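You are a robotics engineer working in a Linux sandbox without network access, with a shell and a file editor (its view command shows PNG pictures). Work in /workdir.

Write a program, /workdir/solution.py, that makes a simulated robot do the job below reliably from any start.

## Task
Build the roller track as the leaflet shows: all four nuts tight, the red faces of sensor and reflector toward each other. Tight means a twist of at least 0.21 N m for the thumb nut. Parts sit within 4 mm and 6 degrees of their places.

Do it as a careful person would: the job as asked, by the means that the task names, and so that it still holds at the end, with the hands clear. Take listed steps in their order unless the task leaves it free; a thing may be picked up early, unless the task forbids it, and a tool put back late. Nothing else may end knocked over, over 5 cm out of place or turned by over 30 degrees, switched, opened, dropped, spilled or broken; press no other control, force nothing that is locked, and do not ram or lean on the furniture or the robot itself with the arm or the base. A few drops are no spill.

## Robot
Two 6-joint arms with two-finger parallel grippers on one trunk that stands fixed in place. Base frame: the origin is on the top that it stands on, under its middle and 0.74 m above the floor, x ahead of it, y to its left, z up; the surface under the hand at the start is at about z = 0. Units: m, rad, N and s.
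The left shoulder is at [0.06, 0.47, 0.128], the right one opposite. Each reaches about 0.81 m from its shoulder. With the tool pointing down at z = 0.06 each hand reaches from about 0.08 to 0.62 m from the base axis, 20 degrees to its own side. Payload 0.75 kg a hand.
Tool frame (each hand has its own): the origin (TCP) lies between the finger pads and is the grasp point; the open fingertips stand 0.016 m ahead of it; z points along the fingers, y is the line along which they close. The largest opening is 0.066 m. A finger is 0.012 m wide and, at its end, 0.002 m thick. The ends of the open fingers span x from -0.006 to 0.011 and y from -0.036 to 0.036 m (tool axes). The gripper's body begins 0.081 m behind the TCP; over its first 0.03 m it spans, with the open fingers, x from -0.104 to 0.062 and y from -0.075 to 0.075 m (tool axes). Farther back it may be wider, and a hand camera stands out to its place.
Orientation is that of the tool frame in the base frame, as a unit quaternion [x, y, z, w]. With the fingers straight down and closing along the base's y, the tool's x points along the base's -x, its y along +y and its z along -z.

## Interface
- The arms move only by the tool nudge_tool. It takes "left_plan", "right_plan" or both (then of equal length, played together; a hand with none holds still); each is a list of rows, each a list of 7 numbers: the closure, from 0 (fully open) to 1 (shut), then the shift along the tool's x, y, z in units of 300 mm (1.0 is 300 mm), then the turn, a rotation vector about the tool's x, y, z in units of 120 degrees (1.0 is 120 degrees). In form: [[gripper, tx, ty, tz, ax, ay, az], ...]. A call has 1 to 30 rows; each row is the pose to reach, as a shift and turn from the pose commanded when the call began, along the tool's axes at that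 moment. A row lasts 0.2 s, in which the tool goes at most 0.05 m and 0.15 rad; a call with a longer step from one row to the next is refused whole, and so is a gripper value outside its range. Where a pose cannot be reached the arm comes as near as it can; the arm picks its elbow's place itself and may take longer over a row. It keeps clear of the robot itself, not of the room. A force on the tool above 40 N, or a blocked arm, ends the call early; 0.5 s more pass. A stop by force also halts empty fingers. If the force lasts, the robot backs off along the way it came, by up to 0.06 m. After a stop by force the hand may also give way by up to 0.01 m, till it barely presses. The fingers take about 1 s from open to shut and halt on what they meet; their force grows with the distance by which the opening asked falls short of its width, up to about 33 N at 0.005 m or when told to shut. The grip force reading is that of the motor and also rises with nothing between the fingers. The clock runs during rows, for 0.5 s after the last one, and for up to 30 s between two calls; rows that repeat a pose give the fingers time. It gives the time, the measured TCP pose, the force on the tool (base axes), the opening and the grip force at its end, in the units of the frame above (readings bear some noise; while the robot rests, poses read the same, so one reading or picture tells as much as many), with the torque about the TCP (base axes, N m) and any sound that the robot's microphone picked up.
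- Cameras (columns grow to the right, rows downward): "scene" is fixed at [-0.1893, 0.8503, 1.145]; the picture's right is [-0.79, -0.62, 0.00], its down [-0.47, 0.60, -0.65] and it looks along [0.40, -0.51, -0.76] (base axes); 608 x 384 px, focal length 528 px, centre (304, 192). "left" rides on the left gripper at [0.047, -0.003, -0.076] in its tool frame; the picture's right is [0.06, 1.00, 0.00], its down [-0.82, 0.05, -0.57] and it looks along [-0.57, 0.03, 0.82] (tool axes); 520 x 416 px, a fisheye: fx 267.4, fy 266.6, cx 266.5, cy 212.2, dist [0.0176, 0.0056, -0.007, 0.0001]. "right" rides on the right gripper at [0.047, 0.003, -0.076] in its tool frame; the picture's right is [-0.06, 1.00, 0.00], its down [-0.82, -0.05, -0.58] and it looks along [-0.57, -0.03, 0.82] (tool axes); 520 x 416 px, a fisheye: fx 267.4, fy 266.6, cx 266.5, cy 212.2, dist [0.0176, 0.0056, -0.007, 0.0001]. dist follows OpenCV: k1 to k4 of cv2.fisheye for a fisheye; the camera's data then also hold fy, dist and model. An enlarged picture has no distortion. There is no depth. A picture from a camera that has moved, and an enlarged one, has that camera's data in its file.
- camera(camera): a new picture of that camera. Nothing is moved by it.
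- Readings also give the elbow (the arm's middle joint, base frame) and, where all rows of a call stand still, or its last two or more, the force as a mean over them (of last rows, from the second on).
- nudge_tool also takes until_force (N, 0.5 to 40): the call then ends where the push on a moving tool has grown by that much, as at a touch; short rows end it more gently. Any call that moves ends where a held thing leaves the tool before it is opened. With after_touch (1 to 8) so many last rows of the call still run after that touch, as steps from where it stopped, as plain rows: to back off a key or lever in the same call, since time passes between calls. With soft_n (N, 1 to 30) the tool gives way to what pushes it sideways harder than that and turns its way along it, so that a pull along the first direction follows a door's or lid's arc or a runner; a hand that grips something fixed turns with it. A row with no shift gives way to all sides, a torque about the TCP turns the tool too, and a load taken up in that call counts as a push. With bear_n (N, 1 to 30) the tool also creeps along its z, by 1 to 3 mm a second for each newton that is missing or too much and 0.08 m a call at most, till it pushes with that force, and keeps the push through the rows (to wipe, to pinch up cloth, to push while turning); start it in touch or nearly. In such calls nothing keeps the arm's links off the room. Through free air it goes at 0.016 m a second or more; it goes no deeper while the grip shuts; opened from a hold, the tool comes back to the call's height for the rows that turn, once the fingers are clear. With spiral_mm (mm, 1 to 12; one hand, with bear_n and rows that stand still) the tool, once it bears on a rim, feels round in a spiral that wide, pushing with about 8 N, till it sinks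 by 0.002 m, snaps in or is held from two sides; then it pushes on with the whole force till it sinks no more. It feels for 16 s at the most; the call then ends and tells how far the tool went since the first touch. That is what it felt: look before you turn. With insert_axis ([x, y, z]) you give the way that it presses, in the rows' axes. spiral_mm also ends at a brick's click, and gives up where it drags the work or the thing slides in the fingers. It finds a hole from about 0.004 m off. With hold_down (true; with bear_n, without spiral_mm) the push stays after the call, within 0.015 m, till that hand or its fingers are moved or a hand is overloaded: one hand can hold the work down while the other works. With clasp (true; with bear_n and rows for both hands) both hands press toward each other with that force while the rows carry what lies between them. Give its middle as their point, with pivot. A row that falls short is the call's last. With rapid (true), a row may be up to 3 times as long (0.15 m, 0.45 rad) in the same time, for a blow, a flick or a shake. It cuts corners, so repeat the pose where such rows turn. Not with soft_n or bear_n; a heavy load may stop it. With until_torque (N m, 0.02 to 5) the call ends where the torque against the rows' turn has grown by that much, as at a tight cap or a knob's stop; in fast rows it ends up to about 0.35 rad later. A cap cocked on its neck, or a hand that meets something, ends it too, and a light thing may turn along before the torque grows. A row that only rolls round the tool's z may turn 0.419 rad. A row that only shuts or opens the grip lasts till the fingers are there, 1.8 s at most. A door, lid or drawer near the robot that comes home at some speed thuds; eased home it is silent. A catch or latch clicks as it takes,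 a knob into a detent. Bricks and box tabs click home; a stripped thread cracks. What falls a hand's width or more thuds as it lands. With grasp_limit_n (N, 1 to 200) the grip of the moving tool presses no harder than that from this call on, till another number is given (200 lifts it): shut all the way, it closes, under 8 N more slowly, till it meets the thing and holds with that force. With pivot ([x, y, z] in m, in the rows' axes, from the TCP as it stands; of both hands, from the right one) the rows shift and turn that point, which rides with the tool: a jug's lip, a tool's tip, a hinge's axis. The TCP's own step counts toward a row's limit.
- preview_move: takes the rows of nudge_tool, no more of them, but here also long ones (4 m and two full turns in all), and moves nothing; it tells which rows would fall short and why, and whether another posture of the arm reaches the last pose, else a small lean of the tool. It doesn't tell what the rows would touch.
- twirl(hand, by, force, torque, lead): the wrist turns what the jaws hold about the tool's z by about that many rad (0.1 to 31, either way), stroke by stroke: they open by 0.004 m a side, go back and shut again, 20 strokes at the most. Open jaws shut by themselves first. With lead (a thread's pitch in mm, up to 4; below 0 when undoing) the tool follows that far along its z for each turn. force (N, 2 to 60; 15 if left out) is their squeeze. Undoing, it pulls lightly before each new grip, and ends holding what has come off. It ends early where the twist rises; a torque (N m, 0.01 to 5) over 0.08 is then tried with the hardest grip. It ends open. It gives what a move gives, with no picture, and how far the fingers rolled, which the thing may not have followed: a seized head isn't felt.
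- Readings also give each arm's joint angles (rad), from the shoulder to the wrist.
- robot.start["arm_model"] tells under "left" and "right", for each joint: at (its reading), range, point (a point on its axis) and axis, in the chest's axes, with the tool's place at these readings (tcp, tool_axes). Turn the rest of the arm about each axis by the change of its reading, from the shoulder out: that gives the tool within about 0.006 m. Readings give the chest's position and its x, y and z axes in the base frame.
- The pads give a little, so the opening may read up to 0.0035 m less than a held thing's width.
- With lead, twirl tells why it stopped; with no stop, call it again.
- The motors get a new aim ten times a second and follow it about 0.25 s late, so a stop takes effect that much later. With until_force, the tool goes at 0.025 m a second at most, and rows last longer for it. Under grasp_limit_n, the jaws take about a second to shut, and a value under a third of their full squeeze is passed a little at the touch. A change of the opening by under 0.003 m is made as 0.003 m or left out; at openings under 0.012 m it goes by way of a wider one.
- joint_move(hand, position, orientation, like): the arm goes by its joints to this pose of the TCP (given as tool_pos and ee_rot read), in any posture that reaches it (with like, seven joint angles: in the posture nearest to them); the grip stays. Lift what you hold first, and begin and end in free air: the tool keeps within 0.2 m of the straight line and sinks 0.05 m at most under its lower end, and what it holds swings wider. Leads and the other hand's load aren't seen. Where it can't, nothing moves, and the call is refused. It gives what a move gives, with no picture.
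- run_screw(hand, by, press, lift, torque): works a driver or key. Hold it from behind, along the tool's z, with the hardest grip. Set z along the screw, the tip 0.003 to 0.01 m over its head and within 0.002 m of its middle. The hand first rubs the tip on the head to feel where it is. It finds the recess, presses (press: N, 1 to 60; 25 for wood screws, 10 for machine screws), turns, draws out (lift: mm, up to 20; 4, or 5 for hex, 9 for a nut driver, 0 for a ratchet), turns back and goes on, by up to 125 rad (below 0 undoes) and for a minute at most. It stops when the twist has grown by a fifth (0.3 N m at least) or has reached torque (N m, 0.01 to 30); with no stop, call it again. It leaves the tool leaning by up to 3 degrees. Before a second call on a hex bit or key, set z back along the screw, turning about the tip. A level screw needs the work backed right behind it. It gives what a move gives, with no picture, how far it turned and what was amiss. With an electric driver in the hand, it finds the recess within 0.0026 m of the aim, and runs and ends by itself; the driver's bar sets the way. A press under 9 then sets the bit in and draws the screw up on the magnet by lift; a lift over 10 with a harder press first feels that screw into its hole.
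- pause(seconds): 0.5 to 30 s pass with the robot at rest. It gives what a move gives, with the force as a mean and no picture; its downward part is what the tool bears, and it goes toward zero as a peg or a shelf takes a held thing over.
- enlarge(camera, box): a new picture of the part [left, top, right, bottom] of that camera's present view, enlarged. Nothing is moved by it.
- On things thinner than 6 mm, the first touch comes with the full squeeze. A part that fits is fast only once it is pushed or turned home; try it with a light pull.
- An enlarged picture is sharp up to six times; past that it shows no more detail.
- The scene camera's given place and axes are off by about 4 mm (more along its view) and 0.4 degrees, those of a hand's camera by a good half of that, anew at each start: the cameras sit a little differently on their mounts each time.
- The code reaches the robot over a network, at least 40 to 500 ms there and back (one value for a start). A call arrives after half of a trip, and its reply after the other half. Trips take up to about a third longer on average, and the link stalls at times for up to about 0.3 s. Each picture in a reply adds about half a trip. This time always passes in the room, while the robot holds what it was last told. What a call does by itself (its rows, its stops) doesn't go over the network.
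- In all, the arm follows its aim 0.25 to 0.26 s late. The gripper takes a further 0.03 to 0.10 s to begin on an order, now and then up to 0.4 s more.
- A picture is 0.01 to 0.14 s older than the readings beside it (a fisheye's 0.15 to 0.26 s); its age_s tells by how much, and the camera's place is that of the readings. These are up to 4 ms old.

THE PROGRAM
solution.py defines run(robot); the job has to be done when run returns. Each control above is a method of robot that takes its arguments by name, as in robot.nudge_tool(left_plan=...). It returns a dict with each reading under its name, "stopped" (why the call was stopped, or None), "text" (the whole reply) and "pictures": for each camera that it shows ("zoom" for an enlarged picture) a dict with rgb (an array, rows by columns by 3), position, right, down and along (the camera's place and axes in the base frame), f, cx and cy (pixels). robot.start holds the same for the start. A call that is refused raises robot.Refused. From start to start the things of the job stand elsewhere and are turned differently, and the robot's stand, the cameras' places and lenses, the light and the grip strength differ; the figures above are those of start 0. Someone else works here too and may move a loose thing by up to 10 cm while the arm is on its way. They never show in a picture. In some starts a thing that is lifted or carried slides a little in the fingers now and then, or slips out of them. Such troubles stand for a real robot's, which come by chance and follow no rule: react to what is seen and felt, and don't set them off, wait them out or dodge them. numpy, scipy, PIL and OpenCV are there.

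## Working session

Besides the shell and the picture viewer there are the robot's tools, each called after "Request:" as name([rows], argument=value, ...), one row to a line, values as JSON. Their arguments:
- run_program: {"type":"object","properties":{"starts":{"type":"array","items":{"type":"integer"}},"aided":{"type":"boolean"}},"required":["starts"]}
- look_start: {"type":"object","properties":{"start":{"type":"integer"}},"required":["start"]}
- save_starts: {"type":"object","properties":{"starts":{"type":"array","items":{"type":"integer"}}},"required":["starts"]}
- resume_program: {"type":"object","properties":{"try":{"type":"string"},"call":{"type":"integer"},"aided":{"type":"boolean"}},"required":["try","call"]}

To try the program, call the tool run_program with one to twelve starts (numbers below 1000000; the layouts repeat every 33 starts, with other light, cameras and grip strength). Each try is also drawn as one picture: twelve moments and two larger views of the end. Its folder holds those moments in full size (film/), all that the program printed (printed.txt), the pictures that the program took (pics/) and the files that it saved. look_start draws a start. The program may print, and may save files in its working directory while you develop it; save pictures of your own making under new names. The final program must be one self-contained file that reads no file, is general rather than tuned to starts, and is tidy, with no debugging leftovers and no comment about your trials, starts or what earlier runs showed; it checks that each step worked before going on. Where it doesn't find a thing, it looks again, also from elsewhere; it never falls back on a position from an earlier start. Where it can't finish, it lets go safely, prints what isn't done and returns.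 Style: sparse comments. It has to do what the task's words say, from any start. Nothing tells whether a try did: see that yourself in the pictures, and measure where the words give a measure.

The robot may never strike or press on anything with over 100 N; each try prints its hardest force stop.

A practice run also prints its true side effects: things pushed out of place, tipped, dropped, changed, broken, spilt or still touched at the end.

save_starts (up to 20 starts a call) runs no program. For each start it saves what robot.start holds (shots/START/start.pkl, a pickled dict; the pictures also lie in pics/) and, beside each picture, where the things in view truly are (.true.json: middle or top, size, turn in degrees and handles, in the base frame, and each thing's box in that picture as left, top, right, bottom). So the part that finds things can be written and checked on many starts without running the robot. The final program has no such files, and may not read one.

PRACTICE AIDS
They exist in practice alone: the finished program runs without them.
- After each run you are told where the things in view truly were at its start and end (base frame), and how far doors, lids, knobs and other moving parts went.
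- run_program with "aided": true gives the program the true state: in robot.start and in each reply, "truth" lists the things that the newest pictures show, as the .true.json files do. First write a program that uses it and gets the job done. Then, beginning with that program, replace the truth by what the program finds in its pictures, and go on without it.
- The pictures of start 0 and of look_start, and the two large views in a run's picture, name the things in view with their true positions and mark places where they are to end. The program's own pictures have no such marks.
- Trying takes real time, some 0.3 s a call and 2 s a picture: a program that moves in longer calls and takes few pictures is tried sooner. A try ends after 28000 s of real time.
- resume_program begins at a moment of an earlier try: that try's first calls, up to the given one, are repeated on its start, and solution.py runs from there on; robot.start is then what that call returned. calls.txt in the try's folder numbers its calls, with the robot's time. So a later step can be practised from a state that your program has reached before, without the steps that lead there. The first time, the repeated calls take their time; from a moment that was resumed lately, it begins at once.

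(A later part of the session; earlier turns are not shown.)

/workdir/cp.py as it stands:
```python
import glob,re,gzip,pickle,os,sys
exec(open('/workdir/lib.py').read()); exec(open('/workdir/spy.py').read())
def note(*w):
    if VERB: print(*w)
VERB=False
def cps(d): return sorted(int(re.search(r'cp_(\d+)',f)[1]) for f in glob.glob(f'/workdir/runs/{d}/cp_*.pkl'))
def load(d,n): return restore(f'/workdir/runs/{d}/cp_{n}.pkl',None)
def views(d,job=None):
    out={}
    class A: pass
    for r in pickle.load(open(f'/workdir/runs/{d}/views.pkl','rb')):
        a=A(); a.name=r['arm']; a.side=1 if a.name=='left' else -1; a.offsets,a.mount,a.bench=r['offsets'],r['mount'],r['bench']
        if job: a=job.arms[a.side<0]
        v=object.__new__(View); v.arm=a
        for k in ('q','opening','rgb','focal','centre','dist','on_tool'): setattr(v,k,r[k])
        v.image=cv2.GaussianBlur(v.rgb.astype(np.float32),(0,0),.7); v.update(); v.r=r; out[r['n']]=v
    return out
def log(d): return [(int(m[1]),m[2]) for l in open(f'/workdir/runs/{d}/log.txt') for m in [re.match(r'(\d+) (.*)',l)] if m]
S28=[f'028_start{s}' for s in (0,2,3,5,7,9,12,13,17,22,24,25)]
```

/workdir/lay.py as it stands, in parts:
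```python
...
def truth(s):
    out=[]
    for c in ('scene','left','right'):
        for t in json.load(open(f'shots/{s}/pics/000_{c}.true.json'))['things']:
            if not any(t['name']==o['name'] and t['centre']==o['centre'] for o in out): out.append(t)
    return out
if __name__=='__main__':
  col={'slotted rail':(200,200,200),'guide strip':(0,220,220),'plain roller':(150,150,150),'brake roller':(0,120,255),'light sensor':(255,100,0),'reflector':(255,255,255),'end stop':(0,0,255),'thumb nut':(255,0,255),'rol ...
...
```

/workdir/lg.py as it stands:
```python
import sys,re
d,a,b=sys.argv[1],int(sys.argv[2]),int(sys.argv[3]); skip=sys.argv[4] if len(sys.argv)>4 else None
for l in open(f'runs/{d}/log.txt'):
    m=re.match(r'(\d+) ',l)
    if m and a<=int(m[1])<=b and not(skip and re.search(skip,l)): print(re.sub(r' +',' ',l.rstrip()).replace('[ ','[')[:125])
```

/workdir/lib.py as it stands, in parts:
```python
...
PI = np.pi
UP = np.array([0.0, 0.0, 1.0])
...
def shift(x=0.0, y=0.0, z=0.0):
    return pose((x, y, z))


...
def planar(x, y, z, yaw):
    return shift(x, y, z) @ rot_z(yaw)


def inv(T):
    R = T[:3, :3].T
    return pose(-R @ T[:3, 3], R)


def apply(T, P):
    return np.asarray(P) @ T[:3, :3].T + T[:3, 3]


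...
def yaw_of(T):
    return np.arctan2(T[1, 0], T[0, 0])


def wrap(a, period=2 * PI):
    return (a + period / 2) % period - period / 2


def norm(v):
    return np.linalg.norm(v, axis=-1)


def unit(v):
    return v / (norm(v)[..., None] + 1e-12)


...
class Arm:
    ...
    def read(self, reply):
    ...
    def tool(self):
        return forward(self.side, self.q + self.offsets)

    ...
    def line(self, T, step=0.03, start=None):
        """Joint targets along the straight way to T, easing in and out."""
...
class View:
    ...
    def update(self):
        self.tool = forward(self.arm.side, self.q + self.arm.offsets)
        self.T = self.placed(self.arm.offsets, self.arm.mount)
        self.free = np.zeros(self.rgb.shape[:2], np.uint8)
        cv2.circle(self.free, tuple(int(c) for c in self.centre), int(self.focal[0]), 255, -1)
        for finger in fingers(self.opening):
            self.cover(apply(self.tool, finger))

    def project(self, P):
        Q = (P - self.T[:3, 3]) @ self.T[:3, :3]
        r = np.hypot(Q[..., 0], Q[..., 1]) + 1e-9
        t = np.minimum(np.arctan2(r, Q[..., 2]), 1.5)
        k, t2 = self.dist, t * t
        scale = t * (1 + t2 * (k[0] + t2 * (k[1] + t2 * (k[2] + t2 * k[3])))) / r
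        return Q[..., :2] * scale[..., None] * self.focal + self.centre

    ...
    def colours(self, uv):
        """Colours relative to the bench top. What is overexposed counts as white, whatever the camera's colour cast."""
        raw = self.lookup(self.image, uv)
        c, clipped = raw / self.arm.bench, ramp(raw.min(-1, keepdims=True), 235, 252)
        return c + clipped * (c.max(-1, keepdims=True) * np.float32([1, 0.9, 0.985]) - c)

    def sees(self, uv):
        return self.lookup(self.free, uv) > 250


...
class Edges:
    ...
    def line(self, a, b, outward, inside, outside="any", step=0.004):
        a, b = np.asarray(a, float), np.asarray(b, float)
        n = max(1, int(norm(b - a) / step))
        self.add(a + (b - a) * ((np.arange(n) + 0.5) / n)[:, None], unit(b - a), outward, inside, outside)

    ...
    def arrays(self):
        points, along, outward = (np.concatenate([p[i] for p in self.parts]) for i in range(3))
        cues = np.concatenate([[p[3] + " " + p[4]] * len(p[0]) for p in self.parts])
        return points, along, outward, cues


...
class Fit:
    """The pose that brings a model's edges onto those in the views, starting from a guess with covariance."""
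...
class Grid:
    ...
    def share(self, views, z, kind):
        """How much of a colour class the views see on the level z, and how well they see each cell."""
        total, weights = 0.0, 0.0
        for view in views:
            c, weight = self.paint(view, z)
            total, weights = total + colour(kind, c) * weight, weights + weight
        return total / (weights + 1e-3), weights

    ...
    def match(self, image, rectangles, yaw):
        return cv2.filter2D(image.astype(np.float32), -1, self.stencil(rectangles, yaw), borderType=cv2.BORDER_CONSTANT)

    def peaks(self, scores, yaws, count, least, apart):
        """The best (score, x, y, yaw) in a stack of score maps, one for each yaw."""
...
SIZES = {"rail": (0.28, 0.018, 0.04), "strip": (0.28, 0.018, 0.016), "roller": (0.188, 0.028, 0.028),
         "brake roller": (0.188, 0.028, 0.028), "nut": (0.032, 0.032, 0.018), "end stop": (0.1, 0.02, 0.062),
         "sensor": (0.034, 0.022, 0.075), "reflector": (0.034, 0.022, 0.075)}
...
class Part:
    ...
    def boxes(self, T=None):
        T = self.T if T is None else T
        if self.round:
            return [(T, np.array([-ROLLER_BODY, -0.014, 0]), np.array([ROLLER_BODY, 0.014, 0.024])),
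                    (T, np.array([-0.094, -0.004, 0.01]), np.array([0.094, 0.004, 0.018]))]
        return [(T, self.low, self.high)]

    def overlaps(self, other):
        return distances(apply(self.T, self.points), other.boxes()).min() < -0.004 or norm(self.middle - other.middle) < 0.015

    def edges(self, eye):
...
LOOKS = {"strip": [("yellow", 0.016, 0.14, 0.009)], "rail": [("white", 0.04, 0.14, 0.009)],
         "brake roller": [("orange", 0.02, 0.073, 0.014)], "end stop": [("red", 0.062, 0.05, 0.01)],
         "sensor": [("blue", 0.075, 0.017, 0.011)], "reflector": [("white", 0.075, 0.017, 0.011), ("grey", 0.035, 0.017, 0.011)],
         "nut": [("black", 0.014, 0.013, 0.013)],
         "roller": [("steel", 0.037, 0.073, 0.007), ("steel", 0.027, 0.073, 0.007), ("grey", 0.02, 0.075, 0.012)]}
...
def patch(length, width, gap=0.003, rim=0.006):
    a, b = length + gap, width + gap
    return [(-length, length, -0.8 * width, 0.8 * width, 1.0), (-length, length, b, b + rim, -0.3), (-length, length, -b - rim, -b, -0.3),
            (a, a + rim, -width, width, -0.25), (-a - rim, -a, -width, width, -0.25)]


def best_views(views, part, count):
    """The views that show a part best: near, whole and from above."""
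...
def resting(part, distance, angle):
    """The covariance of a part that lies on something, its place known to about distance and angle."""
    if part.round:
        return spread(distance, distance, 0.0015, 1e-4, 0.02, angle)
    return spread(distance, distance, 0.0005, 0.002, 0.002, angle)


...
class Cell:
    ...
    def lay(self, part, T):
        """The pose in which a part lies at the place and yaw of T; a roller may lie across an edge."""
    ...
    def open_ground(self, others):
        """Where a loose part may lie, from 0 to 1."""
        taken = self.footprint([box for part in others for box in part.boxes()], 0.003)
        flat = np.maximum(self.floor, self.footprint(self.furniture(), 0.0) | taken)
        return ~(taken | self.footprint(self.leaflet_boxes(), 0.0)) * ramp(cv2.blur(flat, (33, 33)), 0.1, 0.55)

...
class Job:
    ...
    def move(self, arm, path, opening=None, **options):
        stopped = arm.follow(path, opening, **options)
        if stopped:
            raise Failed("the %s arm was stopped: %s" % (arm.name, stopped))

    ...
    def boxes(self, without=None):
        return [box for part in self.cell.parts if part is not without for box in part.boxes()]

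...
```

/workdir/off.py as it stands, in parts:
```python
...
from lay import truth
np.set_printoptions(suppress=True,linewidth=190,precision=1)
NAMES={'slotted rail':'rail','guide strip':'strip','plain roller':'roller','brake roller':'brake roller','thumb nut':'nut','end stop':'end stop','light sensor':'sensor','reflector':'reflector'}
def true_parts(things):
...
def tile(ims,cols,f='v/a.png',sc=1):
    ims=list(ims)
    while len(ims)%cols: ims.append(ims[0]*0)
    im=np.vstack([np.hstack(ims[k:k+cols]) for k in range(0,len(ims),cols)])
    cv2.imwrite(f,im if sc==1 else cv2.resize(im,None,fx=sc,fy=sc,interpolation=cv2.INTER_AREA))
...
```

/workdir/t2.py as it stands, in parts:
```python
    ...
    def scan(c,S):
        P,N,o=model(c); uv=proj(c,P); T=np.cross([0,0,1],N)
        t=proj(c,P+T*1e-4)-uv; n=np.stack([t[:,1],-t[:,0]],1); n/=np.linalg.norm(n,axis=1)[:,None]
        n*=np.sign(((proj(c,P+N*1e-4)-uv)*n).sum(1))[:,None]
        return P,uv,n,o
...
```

View /workdir/v/a.png

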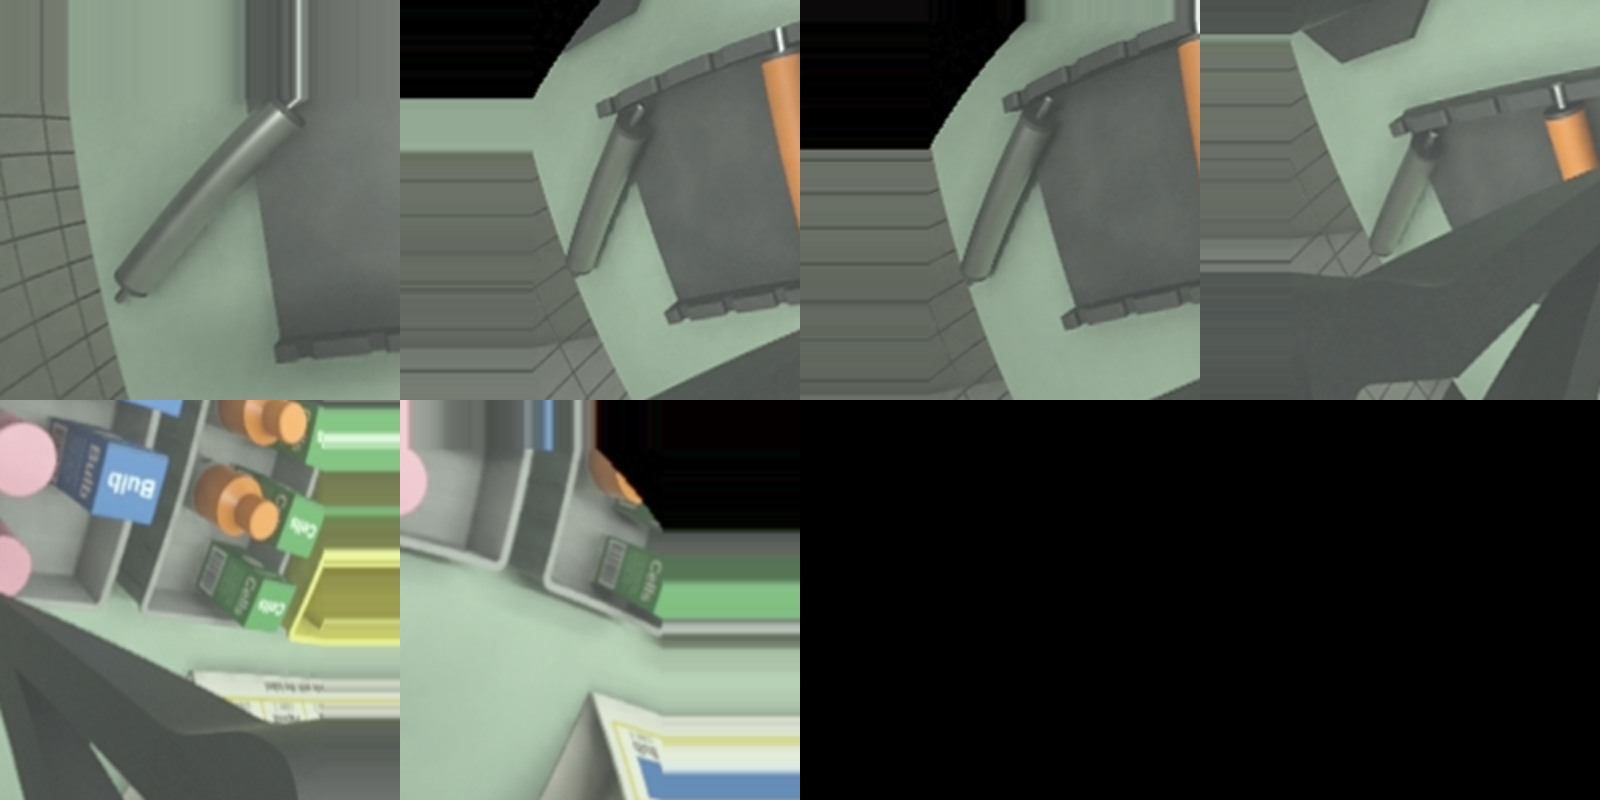

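```bash
cd /workdir; sed -i 's/^exec(open(.\/workdir\/lib.py.).read()); exec(open(.\/workdir\/spy.py.).read())/&\nnp.set_printoptions(precision=3)/' cp.py; sed -i 's/,precision=1)/,precision=3)/' off.py; cat > t65.py <<'EOF'
exec(open('cp.py').read())
from lay import truth
import multiprocessing as mp
def cands(cell,views,others):
    kind='roller'; out=[]; mask=cell.open_ground(others); boxes=[b for p in others for b in p.boxes()]
    for li,(paint,level,length,width) in enumerate(LOOKS[kind]):
        yaws=np.arange(0,PI,min(.2,.007/length)); share=cell.grid.share(views,level,paint)[0]
        scores=[cell.grid.match(share,patch(length,width),yaw)*mask for yaw in yaws]
        for score,x,y,yaw in cell.grid.peaks(scores,yaws,9,.15,(1.2*length,.018)):
            part=Part(kind,planar(x,y,0,yaw)); starts=[cell.lay(part,part.T@shift(d)) for d in (0,-.014,-.007,.007,.014)]
            part.T=starts[0]; near=best_views(views,part,4)
            if near:
                fit=max((Fit(near,part.edges,T,resting(part,.004,min(.2,.004/length)),(7,4,2.5),boxes) for T in starts),key=lambda f:f.score)
                if not any(norm(fit.T[:3,3]-o[2][:3,3])<.003 for o in out): out.append((li,score,fit.T,fit.score))
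    return out
def work(d):
    j=load(d,55); V=views(d,j); res=[]
    others=[p for p in j.cell.parts if p.kind!='roller']
    res.append((d,55,[n for n in V if n<=55],cands(j.cell,[v for n,v in V.items() if n<=55],others),[p.T for p in j.cell.parts if p.kind=='roller']))
    L=log(d)
    for (n,t),(m,u) in zip(L,L[1:]):
        if t.startswith('FAILED') and u.startswith('found roller') and n in cps(d) and d!='028_start12':
            j=load(d,n); V=views(d,j); N=[k for k in V if n<k<=m]; others=[p for p in j.cell.parts if p.kind!='roller' or p.fitted]
            res.append((d,n,N,cands(j.cell,[V[k] for k in N],others),[p.T for p in j.cell.parts if p.kind=='roller' and not p.fitted]))
    return res
if __name__=='__main__':
    with mp.Pool(2) as P: R=sum(P.map(work,S28),[])
    pickle.dump(R,open('v/cands.pkl','wb')); print(len(R),sum(len(r[3]) for r in R))
EOF
time OMP_NUM_THREADS=1 python t65.py
```

```text
Shell command timed out.
Tool interaction exceeded 880.0 seconds.
```

```bash

```

```text
(no output)
```

```bash
cd /workdir; pkill -f t65.py; free -m | head -2; python - <<'EOF'
s=open('cp.py').read()
a=s.index('def views('); b=s.index('def log(')
s=s[:a]+'''class Views:
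    def __init__(s,d,job=None): s.R={r['n']:r for r in pickle.load(open(f'/workdir/runs/{d}/views.pkl','rb'))}; s.job=job
    def __iter__(s): return iter(s.R)
    def __getitem__(s,n):
        r=s.R[n]
        class A: pass
        a=A(); a.name=r['arm']; a.side=1 if a.name=='left' else -1; a.offsets,a.mount,a.bench=r['offsets'],r['mount'],r['bench']
        if s.job: a=s.job.arms[a.side<0]
        v=object.__new__(View); v.arm=a
        for k in ('q','opening','rgb','focal','centre','dist','on_tool'): setattr(v,k,r[k])
        v.image=cv2.GaussianBlur(v.rgb.astype(np.float32),(0,0),.7); v.update(); v.r=r
        return v
'''+s[b:]
open('cp.py','w').write(s)
s=open('t65.py').read()
s=s.replace("V=views(d,j); res","V=Views(d,j); res").replace("[v for n,v in V.items() if n<=55]","[V[n] for n in V if n<=55]").replace("j=load(d,n); V=views(d,j);","j=load(d,n);")
s=s[:s.index("if __name__")]+"""cv2.setNumThreads(1)
for d in S28[int(sys.argv[1])::2]:
    t=_time.time(); pickle.dump(work(d),open(f'v/cands_{d}.pkl','wb')); print(d,round(_time.time()-t),flush=True)
"""
open('t65.py','w').write(s.replace("import multiprocessing as mp\n",""))
EOF
export OMP_NUM_THREADS=1; (timeout 500 python t65.py 0 > v/o0.txt 2>&1 &); timeout 500 python t65.py 1 > v/o1.txt 2>&1; sleep 20; cat v/o0.txt v/o1.txt | tr '\n' ';'
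```

```text
               total        used        free      shared  buff/cache   available
Mem:            3984         282        3797          13          57        3702
028_start0 44;028_start3 16;028_start7 12;028_start12 15;028_start17 29;028_start24 16;028_start2 36;028_start5 16;028_start9 15;028_start13 26;028_start22 31;028_start25 18;
```

```bash
cd /workdir; cat > t66.py <<'EOF'
exec(open('cp.py').read())
from lay import truth
rows=[]
for d in S28:
    j=load(d,55); V=Views(d,j); s=int(d[9:])
    for _,n,N,C,known in pickle.load(open(f'v/cands_{d}.pkl','rb')):
        jj=load(d,n); vs=[V[k] for k in N]
        others=[p for p in jj.cell.parts if p.kind!='roller' or p.fitted]; boxes=[b for p in others for b in p.boxes()]
        ref=known+([planar(*t['centre'][:2],0,np.radians(t['yaw']+90)) for t in truth(s) if t['name']=='plain roller'] if n==55 else [])
        for li,score,T,fs in C:
            p=Part('roller',T); near=best_views(vs,p,4)
            if not near or any(p.overlaps(o) for o in others): continue
            f=Fit(near,p.edges,T,resting(p,.001,.01),(2.5,),boxes); x=f.points[:,0]; ax=np.abs(x)
            cap=np.abs(ax-.0735)<1e-6; axle=ax>.0765; sil=~cap&~axle
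            g=[f.agree[m].sum()/(m.sum()+3) for m in (sil,cap&(x>0),cap&(x<0),axle&(x>0),axle&(x<0))]
            e=min([(norm((inv(R)@T)[:3,3]*[.6,1,0])+.1*abs(wrap(yaw_of(R)-yaw_of(T),PI))) for R in ref]+[1])
            rows.append((d,n,T,e,score,fs,g,min(norm(v.T[:3,3]-p.middle) for v in near)))
pickle.dump(rows,open('v/rows.pkl','wb'))
EOF
timeout 500 python t66.py; cat > t67.py <<'EOF'
import pickle,numpy as np
np.set_printoptions(precision=2,suppress=True,linewidth=150)
R=pickle.load(open('v/rows.pkl','rb'))
def b0(r): return r[4]**.3*r[5]**.7
def b1(r):
    g=r[6]; e=[g[1]*.6+g[3]*.4,g[2]*.6+g[4]*.4]
    return r[4]**.2*(g[0]+.1)**.3*(.6*max(e)+.4*min(e))**.5
for b in (b0,b1):
    keep=[]
    for r in sorted(R,key=lambda r:-b(r)):
        if not any(k[:2]==r[:2] and np.linalg.norm((np.linalg.inv(k[2])@r[2])[:2,3]*[.15,1])<.022 for k in keep): keep.append(r)
    t=[r for r in keep if r[3]<.014]; f=[r for r in keep if r[3]>=.014]
    print(len(t),np.sort([b(r) for r in t])[:14],'\n',len(f),np.sort([b(r) for r in f])[::-1][:30])
for r in t[-7:]+f[:26]: print(r[0][9:],r[1],np.round(r[2][:2,3],3),'e%.3f b%.2f s%.2f'%(r[3],b(r),r[4]),np.array(r[6]),'%.2f'%r[7])
EOF
python t67.py
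```

```text
71 [0.36 0.4  0.41 0.42 0.45 0.47 0.47 0.48 0.48 0.5  0.5  0.5  0.51 0.51] 
 295 [0.87 0.86 0.85 0.84 0.75 0.75 0.74 0.73 0.72 0.7  0.7  0.69 0.69 0.67 0.67 0.66 0.66 0.66 0.65 0.63 0.62 0.61 0.6  0.6  0.57 0.57 0.55 0.54 0.54
 0.52]
72 [0.27 0.3  0.36 0.36 0.37 0.38 0.39 0.39 0.39 0.4  0.41 0.41 0.41 0.42] 
 294 [0.69 0.69 0.68 0.67 0.67 0.67 0.66 0.66 0.65 0.65 0.62 0.62 0.62 0.61 0.6  0.6  0.59 0.56 0.55 0.51 0.5  0.45 0.42 0.39 0.37 0.36 0.35 0.35 0.34
 0.33]
3 55 [ 0.34 -0.42] e0.000 b0.39 s0.63 [0.01 0.9  0.64 0.19 0.83] 0.34
24 55 [0.46 0.8 ] e0.002 b0.38 s0.35 [0.46 0.06 0.75 0.   0.12] 0.49
25 163 [ 0.33 -0.43] e0.006 b0.37 s0.46 [0.   0.82 0.82 0.21 0.85] 0.52
13 147 [ 0.35 -0.25] e0.002 b0.36 s0.44 [0.   0.86 0.71 0.84 0.24] 0.42
2 170 [ 0.3  -0.31] e0.010 b0.36 s0.44 [0.03 0.71 0.55 0.8  0.18] 0.59
22 272 [ 0.46 -0.09] e0.010 b0.30 s0.60 [0.32 0.   0.52 0.   0.  ] 0.39
22 200 [ 0.46 -0.09] e0.014 b0.27 s0.63 [0.34 0.   0.4  0.   0.  ] 0.39
2 157 [0.16 0.07] e0.066 b0.69 s0.74 [0.55 0.81 0.75 0.26 0.81] 0.26
3 138 [ 0.12 -0.  ] e0.014 b0.69 s0.58 [0.59 0.79 0.86 0.2  0.9 ] 0.28
0 258 [ 0.22 -0.  ] e0.291 b0.68 s0.61 [0.91 0.78 0.52 0.28 0.5 ] 0.36
17 177 [ 0.13 -0.  ] e0.025 b0.67 s0.61 [0.58 0.71 0.86 0.03 0.86] 0.28
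0 150 [ 0.21 -0.  ] e0.037 b0.67 s0.69 [0.63 0.75 0.75 0.1  0.67] 0.29
0 150 [0.11 0.04] e0.083 b0.67 s0.73 [0.53 0.74 0.75 0.15 0.81] 0.28
2 227 [0.2  0.24] e0.151 b0.66 s0.80 [0.6  0.32 0.86 0.   0.88] 0.35
2 227 [ 0.14 -0.  ] e0.035 b0.66 s0.70 [0.56 0.67 0.75 0.08 0.81] 0.28
24 134 [ 0.13 -0.  ] e0.025 b0.65 s0.59 [0.7  0.86 0.4  0.82 0.  ] 0.29
2 157 [0.2  0.24] e0.024 b0.65 s0.84 [0.6  0.34 0.82 0.   0.78] 0.35
17 187 [ 0.13 -0.  ] e0.140 b0.62 s0.57 [0.92 0.84 0.07 0.68 0.  ] 0.33
17 291 [ 0.14 -0.01] e0.015 b0.62 s0.55 [0.62 0.63 0.76 0.   0.72] 0.28
25 163 [0.21 0.02] e0.035 b0.62 s0.58 [0.61 0.75 0.66 0.68 0.  ] 0.28
22 215 [0.16 0.03] e0.015 b0.61 s0.47 [0.63 0.86 0.55 0.74 0.  ] 0.27
17 187 [0.18 0.23] e0.024 b0.60 s0.50 [0.6  0.56 0.88 0.48 0.26] 0.27
17 291 [ 0.12 -0.  ] e0.041 b0.60 s0.60 [0.4  0.59 0.85 0.05 0.87] 0.28
2 285 [ 0.14 -0.  ] e0.043 b0.59 s0.70 [0.36 0.65 0.75 0.14 0.81] 0.28
17 177 [0.18 0.22] e0.024 b0.56 s0.53 [0.82 0.   0.8  0.   0.57] 0.34
0 211 [ 0.21 -0.  ] e0.041 b0.55 s0.65 [0.32 0.71 0.74 0.01 0.73] 0.26
2 170 [0.2  0.25] e0.024 b0.51 s0.58 [0.24 0.75 0.86 0.61 0.01] 0.26
0 258 [ 0.46 -0.49] e0.045 b0.50 s0.31 [0.56 0.85 0.39 0.48 0.04] 0.27
17 187 [ 0.33 -0.3 ] e0.033 b0.45 s0.43 [0.39 0.   0.6  0.16 0.77] 0.59
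2 170 [ 0.3  -0.28] e0.022 b0.42 s0.42 [0.18 0.63 0.39 0.83 0.  ] 0.56
22 200 [0.15 0.02] e0.037 b0.39 s0.42 [0.47 0.62 0.23 0.12 0.  ] 0.27
25 163 [ 0.24 -0.46] e0.219 b0.37 s0.52 [0.28 0.58 0.18 0.25 0.  ] 0.53
0 55 [0.26 0.8 ] e0.476 b0.36 s0.33 [0.24 0.75 0.35 0.   0.15] 0.49
```

```bash
cd /workdir
cat > vw2.py <<'EOF'
exec(open('cp.py').read())
import off
def show(v,over=True):
    im=np.clip((v.rgb/v.arm.bench)**.7*[150,170,150]*1.1,0,255).astype('u1')[...,::-1].copy(); r=v.r
    L=[(Part(k,T),T,(0,200,0)) for k,T,*f in r['parts'] or []] if not r['held'] else [(Part(r['held'][0],np.eye(4)),v.tool@inv(r['held'][1]),(0,0,255))]
    for p,T,c in L*over:
        for u in v.project(apply(T,p.edges(apply(inv(T),v.T[:3,3])).arrays()[0])):
            if 0<=u[0]<519 and 0<=u[1]<415: im[int(u[1]+.5),int(u[0]+.5)]=c
    cv2.putText(im,str(r['n']),(4,16),0,.6,(0,255,255),2); return im
if __name__=='__main__':
    V=Views(sys.argv[1]); N=[int(n) for n in sys.argv[2:]]
    off.tile([show(V[n]) for n in N],min(len(N),int(os.environ.get('COLS',3))),sc=float(os.environ.get('SC',1)))
EOF
python vw2.py 028_start9 1057 1059 1065 1067 1069 1077
```

```text
(no output)
```

View /workdir/v/a.png

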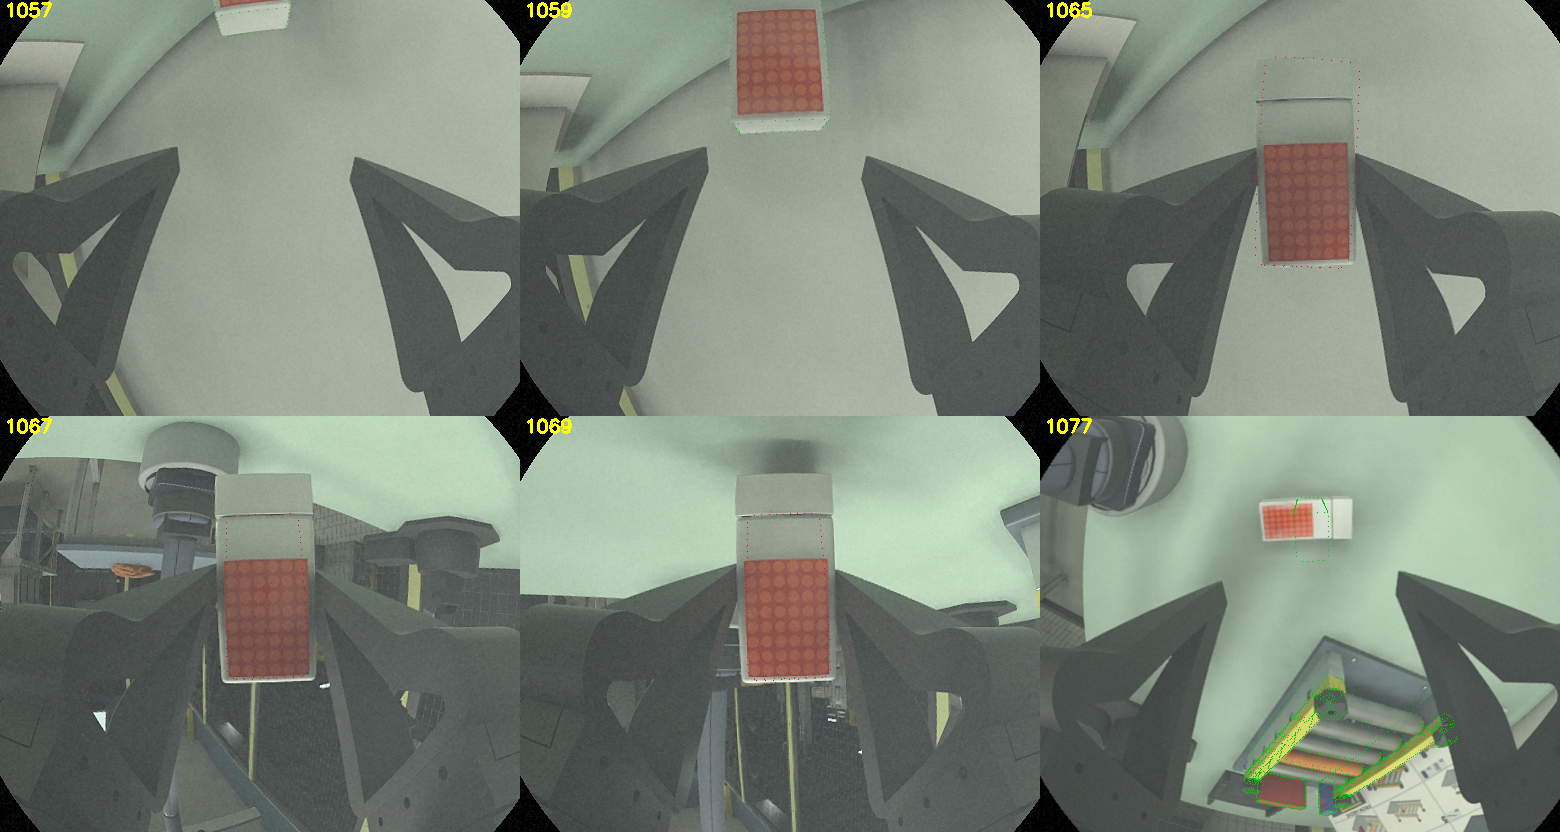

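```bash
cd /workdir; cat > t68.py <<'EOF'
exec(open('cp.py').read())
import off
# rectified faces of the boxes, from the views that see them best
best={}
for d in ('028_start7','028_start9','028_start25','028_start22'):
    V=Views(d); N=[int(n) for n,t in log(d) if re.match('(refine|confirm) (sensor|reflector|end stop)',t) and float(t.split('[')[0].replace('False','').replace('True','').split()[-1])>.6]
    for n in N:
        if n not in V.R or V.R[n]['held']: continue
        v=V[n]
        for k,T,f in v.r['parts']:
            if k not in('sensor','reflector','end stop'): continue
            p=Part(k,T)
            if norm(p.middle-v.T[:3,3])>.3: continue
            fit=Fit([v],p.edges,T,resting(p,.002,.03),(6,4,2.5))
            if fit.score<.6: continue
            T=fit.T
            for name,nv,u in (('+y',(0,1,0),(-1,0,0)),('-y',(0,-1,0),(1,0,0)),('x',(1,0,0),(0,1,0)),('x',(-1,0,0),(0,-1,0))):
                c=p.size*[0,0,.5]+np.array(nv)*p.size/2; a,b=np.meshgrid(np.arange(-.03,.03,.0002),np.arange(.045,-.045,-.0002))
                a=a*(2 if k=='end stop' else 1)
                P=apply(T,c+a[...,None]*np.array(u)+b[...,None]*UP); uv=v.project(P); ray=v.T[:3,3]-apply(T,c)
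                m=(unit(ray)@T[:3,:3]@nv)/norm(ray)*v.sees(uv[30:-30,70:-70]).mean()**3
                if m>best.get((k,name),(0,))[0]: best[k,name]=(m,np.clip(v.colours(uv)**.7*[150,170,150]*1.1,0,255).astype('u1')[...,::-1].copy())
ims=[]
for key in sorted(best):
    if key[0]=='end stop' and key[1]!='+y' : continue
    im=best[key][1]; h=SIZES[key[0]][2]
    for z in range(0,80,10): y=int((.045+h/2-z/1000)/.0002); cv2.line(im,(0,y),(14,y),(0,255,255)); cv2.putText(im,str(z),(15,y+4),0,.4,(0,255,255))
    for x in (-10,0,10): cv2.line(im,(150+5*x,440),(150+5*x,450),(0,255,255))
    cv2.putText(im,' '.join(key),(60,14),0,.5,(0,255,255)); ims.append(im)
off.tile(ims,7,sc=.9)
EOF
timeout 400 python t68.py
```

```text
(no output)
```

View /workdir/v/a.png

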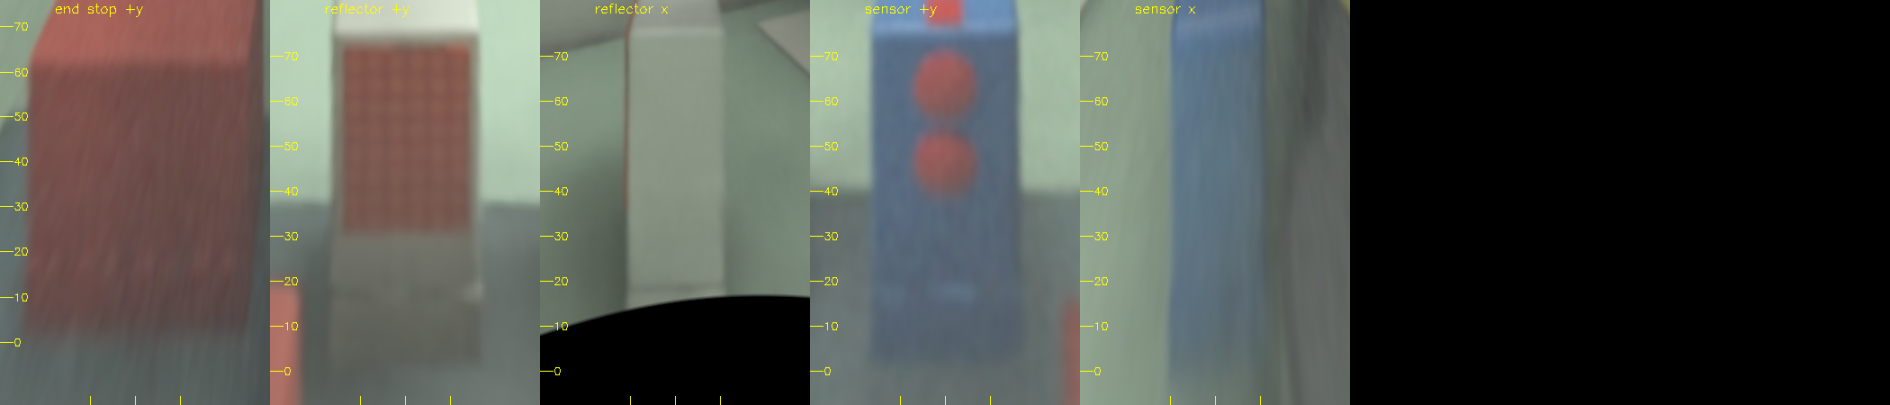

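```bash
cd /workdir; cat > st.py <<'EOF'
exec(open('cp.py').read())
import collections
A=collections.defaultdict(list)
for d in sorted(os.path.basename(f) for f in glob.glob(f'runs/{sys.argv[1]}_*')):
    cur=None
    for n,t in log(d)+[(0,'==')]:
        if t.startswith('=='):
            if cur and cur[1]: A[cur[0]].append(cur[1])
            m=re.match(r'== \w+ (.*) -> (\w)',t); cur=[m[1],0] if m else None
        elif 'above' in t and cur: cur[1]+=1
        elif t.strip().startswith('turned'): A['turned'].append(round(float(t.split()[1])))
        elif t.strip().startswith('pull ['): 
            w=[float(x) for x in t.split('[')[1].strip(' ]').split()]
            if max(w)>25: A['pull'].append(int(np.minimum(w[1:],w[:-1]).max()))
for k,v in A.items(): print(k,*v)
EOF
python st.py 028; python lg.py 028_start25 380 470 "in hand|plate" | cut -c1-90; python lg.py 028_start22 672 715 | cut -c1-100
```

```text
rail 1 1 1 1 1 2 4 1 1 1 1 1 1 1 2 1 1 1 1 1 1 1 1
roller 1 1 1 1 1 2 1 1 1 1 1 1 1 1 1 4 1 1 1 1 1 1 1 1 1 1 1 1 1 1 1 1 1 1 1 1
brake roller 1 9 7 14 1 1 1 1 1 1 1 1
strip 6 1 6 16 10 2 1 1 1 2 1
pull 38 36 41 50 56 40 41 45 38 42 39 39 43 40 42 41 38 38 48
turned 38 38 37 37 40 36 38 36 37 38 37 37 36 36 38 37 37 36 36
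nut 3 3 1 1 1 2 2 2 1 1 1 1 2 2 2 1 1 1 1
end stop 2 2 2 2
sensor 9 2 3 2
reflector 8 1 1
381 refine strip 119 0.99 [1. 0.7 0.9 0.2 -1.2 1.8]
384 grip [1.3 1. -1.3 3.5 -1.9 5.1] [0.9 -0.3 -1.4 7.4 -0.3 3.2] 0.017
394 above [-0.5 0.5 3.5 -0.5 0.7 4.3]
396 level 0.007 [0.3 0.1 3.1 0.3 -0.4 2.4] [2.2 -6.5 10.7]
398 level 0.017 [-2.6 -1. 13.1 -2.6 -1.7 12.2] [1.9 -4. 17.1]
404 above [-0.4 -0.4 2.8 -0.4 -0.9 4.1]
406 level 0.007 [-0.6 -0.1 2.6 -0.6 -0.7 3. ] [-0.2 0.7 7.8]
408 level 0.017 [-3.5 -1.2 13.2 -3.5 -1.9 12.4] [1.6 -1. 17.6]
414 above [0.5 -0.5 3.8 0.5 -0.6 2.9]
416 level 0.007 [-0.2 0.4 3.1 -0.2 -0.2 3. ] [-1.1 4.3 7.4]
418 level 0.017 [-4.8 -0.5 13.1 -4.8 -1.5 12.6] [0.9 -3.2 16.2]
424 above [0.4 -0.2 2.7 0.4 0.3 2.5]
426 level 0.007 [-1.3 -0.8 3.1 -1.3 -0.8 2.9] [3. -5. 9.1]
428 level 0.017 [-4.6 -1.7 13.7 -4.6 -2.2 12.8] [0.6 -3.1 15.9]
434 above [0.8 -0.6 3.4 0.8 -0.1 3.5]
436 level 0.007 [0.2 -0.2 3.8 0.2 -1.2 3. ] [1.9 -3.4 8.4]
438 level 0.007 [-0.2 -0.2 3.7 -0.2 -1.1 3.3] [1.8 -1.8 8.9]
440 level 0.007 [-0.8 -0.1 3.6 -0.8 -1. 3.2] [2.2 -5.4 12.5]
446 above [-0.8 0.5 2.3 -0.8 1.6 1.8]
448 level 0.007 [-2.2 1.7 3.7 -2.2 2.3 4.3] [0.4 -0.4 5.7]
450 level 0.007 [-4.5 0.9 3.4 -4.5 0.9 3.7] [2.3 -6.8 10. ]
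452 level 0.007 [-4.5 0.8 3.4 -4.5 0.7 3.7] [2.4 -4.8 11.6]
458 above [0.6 0.6 3.1 0.6 0.4 2.3]
460 level 0.007 [-1.7 -0.2 3. -1.7 -0.7 4. ] [1.6 -4.5 8.3]
462 level 0.007 [-2. -0.2 3.2 -2. -0.8 4.1] [2.9 -7.1 9.5]
464 level 0.007 [-1.8 -0.3 2.6 -1.8 -0.7 4.4] [-1. 1.9 6.3]
470 above [0.7 -1.2 2. 0.7 -1. 2.8]
674 above [0.3 1.8 3.8 0.3 1.7 3.8]
676 in hand nut 46 0.73 [-0.1 -0.5 -0.2 -2.2 0.3 0.3]
676 plate 42 0.16 [0.3 0. 0. ]
676 level 0.005 [1.4 1.5 5.6 1.4 1.6 5.5] [4.8 4.8 10.9]
678 pull up [-1.8 2. 12.9] [4.4 6.1 -4.6]
680 in hand nut 46 0.86 [-0.3 -0.5 -0.5 -0.5 0.8 -1.3]
680 plate 41 0.35 [0.3 0. 0. ]
684 above [-0.4 -0.6 2.5 -0.4 -0.6 2.5]
686 in hand nut 46 0.68 [-0.1 -0.7 -0.5 5.6 -3. -0. ]
686 plate 43 0.18 [0.5 0. 0.1]
686 level 0.005 [-0.1 -0.9 2.6 -0.1 -0.9 2.4] [-2.6 -3.7 6.4]
688 pull up [-1.4 0.2 5.2] [-9.4 -14.2 -19.4]
690 in hand nut 46 0.63 SLID [0.6 0.7 -5.7 28.7 -19.6 -3.8]
690 plate 47 0.37 [0.4 0. 0. ]
691 ! nudge_tool stopped in row 3 (right hand): the held thing left the tool; the commanded pose is 
691 above [3.1 -10.4 27.8 3.1 -9.7 27.2]
692 FAILED the nut has slipped
694 screw right tilt 22 span 2.2
696 refine nut 55 0.48 [1.2 1.5 0.4 0.5 -0.6 541. ]
700 stroke 2.2 0.03 0.0306 [-3.8 -3.6 -1.5] [-4.2 -0.4 -7.5]
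704 stroke 2.2 0.08 0.0306 [-7.8 -14.7 6.4] [1.1 -0.9 7.7]
708 stroke 2.2 0.06 0.0299 [-10.4 -17.7 -2.5] [-0.6 -0.7 -2.3]
712 stroke 2.2 0.04 0.0299 [-10.5 -17.4 -0.2] [0.9 -0.9 -0.5]
```

```bash
cd /workdir; grep -ah "pull up" runs/028*/log.txt | sed 's/[][]/ /g' | awk '{printf "%s/%s ", $6, $9}'; echo; python lg.py 028_start25 384 398 | grep -v "above\|level"; python lg.py 028_start25 558 600 | cut -c1-100; for s in 3 7; do echo; awk '/== .* strip/{p=1} /== .* nut/{p=0} p' runs/028_start$s/log.txt | grep -a "==\|level" | sed 's/  */ /g' | cut -c1-62 | head -22; done; SC=1.2 python vw2.py 028_start25 390 396 398
```

```text
7./-8.1 8.5/-7.4 2.1/-20.2 12.9/-4.6 5.2/-19.4 3.2/-22.5 2.2/-17.5 0.4/-24.3 11.9/-5.2 0.6/-28.9 14.6/-4.1 0.2/-22.7 9./-6.2 0.8/-29.3 2.5/-22.6 1.2/-19.6 2.6/-20. 3./-20.5 8.3/-6.7 2.8/-20.4 8.4/-4.7 1.4/-20.6 8.5/-8. 2.4/-27.5 0.2/-22.8 1.1/-28.8 1.1/-27.4 2.3/-31.9 
384 grip [1.3 1. -1.3 3.5 -1.9 5.1] [0.9 -0.3 -1.4 7.4 -0.3 3.2] 0.017
387 in hand strip 100 0.95 [-0.2 -0. 1.4 0.7 -0.2 0.8]
390 in hand strip 101 0.99 [-0.2 0.4 1.1 -1. 2.7 0.9]
390 plate 25 0.98 [0.1 0.7 0. ]
396 in hand strip 100 0.99 [-0.1 0.1 1.3 -0. -3.8 -0.5]
396 plate 15 1.0 [0.2 0.7 0.2]
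398 in hand strip 100 0.98 [0.2 0.2 1.3 -0.5 -31.6 -2.2]
398 plate 11 1.0 [0.3 0.2 0.1]
558 in hand strip 69 0.9 [0.3 -0.4 1.4 2. -49.7 -10.7]
558 plate 10 0.9 [0.7 0.5 0.6]
558 level 0.007 [-1. -0.2 1.6 -1. 0.7 4.6] [2.8 -3.4 10.7]
558 FAILED the near strip doesn't go into its place
562 in hand strip 71 0.88 [0.3 -0.3 -0.4 0.8 -55.4 -10.6]
564 in hand strip 71 0.85 [0.3 -0.5 -0.1 1.5 -53.9 -10.5]
568 == left strip -> near strip 2.2 tilt 16
570 refine strip 137 1.0 [-0.1 0.6 0.1 0.4 0.2 -4.7]
572 refine strip 116 1.0 [0.9 0. 0.9 -0. -1.1 1.6]
575 grip [1.4 1.1 -1. 1. -2.9 5.5] [0.8 -0.7 -1.2 7.4 -0.7 5.8] 0.017
578 in hand strip 100 0.97 [-0.3 0.2 1.1 -0.2 2.9 2.3]
581 in hand strip 98 0.99 [-0.2 0.1 -0.1 -0.5 4.9 1. ]
581 plate 23 0.99 [0.3 0.8 0.1]
585 above [0.1 -0.4 4. 0.1 -0.4 2.3]
587 in hand strip 100 0.99 [-0.3 0.3 -0.1 -1.2 -0.4 0.8]
587 plate 25 0.96 [0.1 0.3 0.1]
587 level 0.007 [-1.6 -1.9 2.7 -1.6 -1.3 3.7] [2.7 -7.3 8.9]
589 in hand strip 101 0.98 [-0.2 0.5 -0.1 -1.7 -7. -0.3]
589 plate 29 0.77 [-0.1 0.3 0.1]
589 level 0.007 [-1.8 -1.8 2.9 -1.8 -1.4 3.9] [3.9 -8.7 8.9]
591 in hand strip 100 0.97 [-0.1 0.3 -0.2 -1.1 -12.2 -0.4]
591 plate 28 0.8 [0.2 0.3 0. ]
591 level 0.007 [-1.6 -1.7 2.8 -1.6 -1.5 3.9] [2.6 -4.7 8. ]
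593 in hand strip 100 0.99 [-0.1 0.3 -0.1 -0.9 -7.8 -0.7]
593 plate 21 0.96 [0. 0.7 -0. ]
597 above [0. 0.1 2. 0. 0.2 2.4]
599 in hand strip 100 0.99 [-0.1 0.3 0.1 -0.8 -9.1 1.5]
599 plate 17 0.91 [0.3 0.3 0.1]
599 level 0.007 [-0.2 0.5 3.2 -0.1 0.9 3.9] [-3.7 9.2 0.6]

284 == left strip -> far strip 3.5 tilt 25
304 level 0.007 [-2.8 -1.5 5.7 -2.8 -1.8 5.5] [ 2.8 -3.1 7.3]
312 level 0.007 [ 0.3 0.8 -2.6 0.3 0.7 -0.4] [ 9.8 -10.1 3.5]
314 level 0.017 [0.1 0.7 2.9 0.1 0.4 3.8] [ 6.4 -8.2 4.2]
316 level 0.017 [0. 0.8 1.6 0. 0.5 2.1] [ 5.1 -6.5 5.1]
318 level 0.08 [0.2 0.5 5. 0.2 0.6 6.4] [ 5.6 -7.3 5.4]
320 level 0.08 [0.2 0.5 2.7 0.2 0.6 3.4] [-3.9 4. 3.1]
322 level 0.08 [0.5 0.6 1.5 0.5 0.6 2.2] [-0.1 -0.6 6.1]
326 == left strip -> near strip 0.7 tilt 16
345 level 0.007 [-1.5 0.3 2.5 -1.5 -0.1 2.7] [ 0.3 -1.2 3.5]
347 level 0.017 [-1.1 0.8 0.8 -1.1 0.8 1.2] [ 0.8 -3.5 4.1]
349 level 0.08 [-1. 0.3 1.4 -1. 0.9 0.4] [ 3.2 -5. 4.5]

274 == left strip -> [ 0.2 -0. ] 2.5 tilt 0
294 == right strip -> far strip 0.0 tilt 0
315 level 0.007 [-1.2 0.4 1.7 -1.2 -0.3 3.2] [2. 1.3 5.4]
317 level 0.017 [-0.8 -0.7 0.6 -0.8 -0.2 2.2] [2.7 1.9 3.7]
319 level 0.08 [-0.5 -0.8 1.9 -0.5 -0.3 -0.2] [-6. -5.2 3.3]
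323 == left strip -> [ 0.2 -0. ] 2.5 tilt 0
342 == right strip -> near strip 0.0 tilt 0
362 level 0.007 [-0.7 0.7 -0.4 -0.7 0.9 0.7] [1.5 2.3 4.2]
364 level 0.017 [-0.5 -0.5 0. -0.5 -0.3 1.5] [2.4 2.3 5.4]
366 level 0.08 [-0.5 -0.4 1.1 -0.5 -0.2 -0.3] [1.4 2.3 6.1]
```

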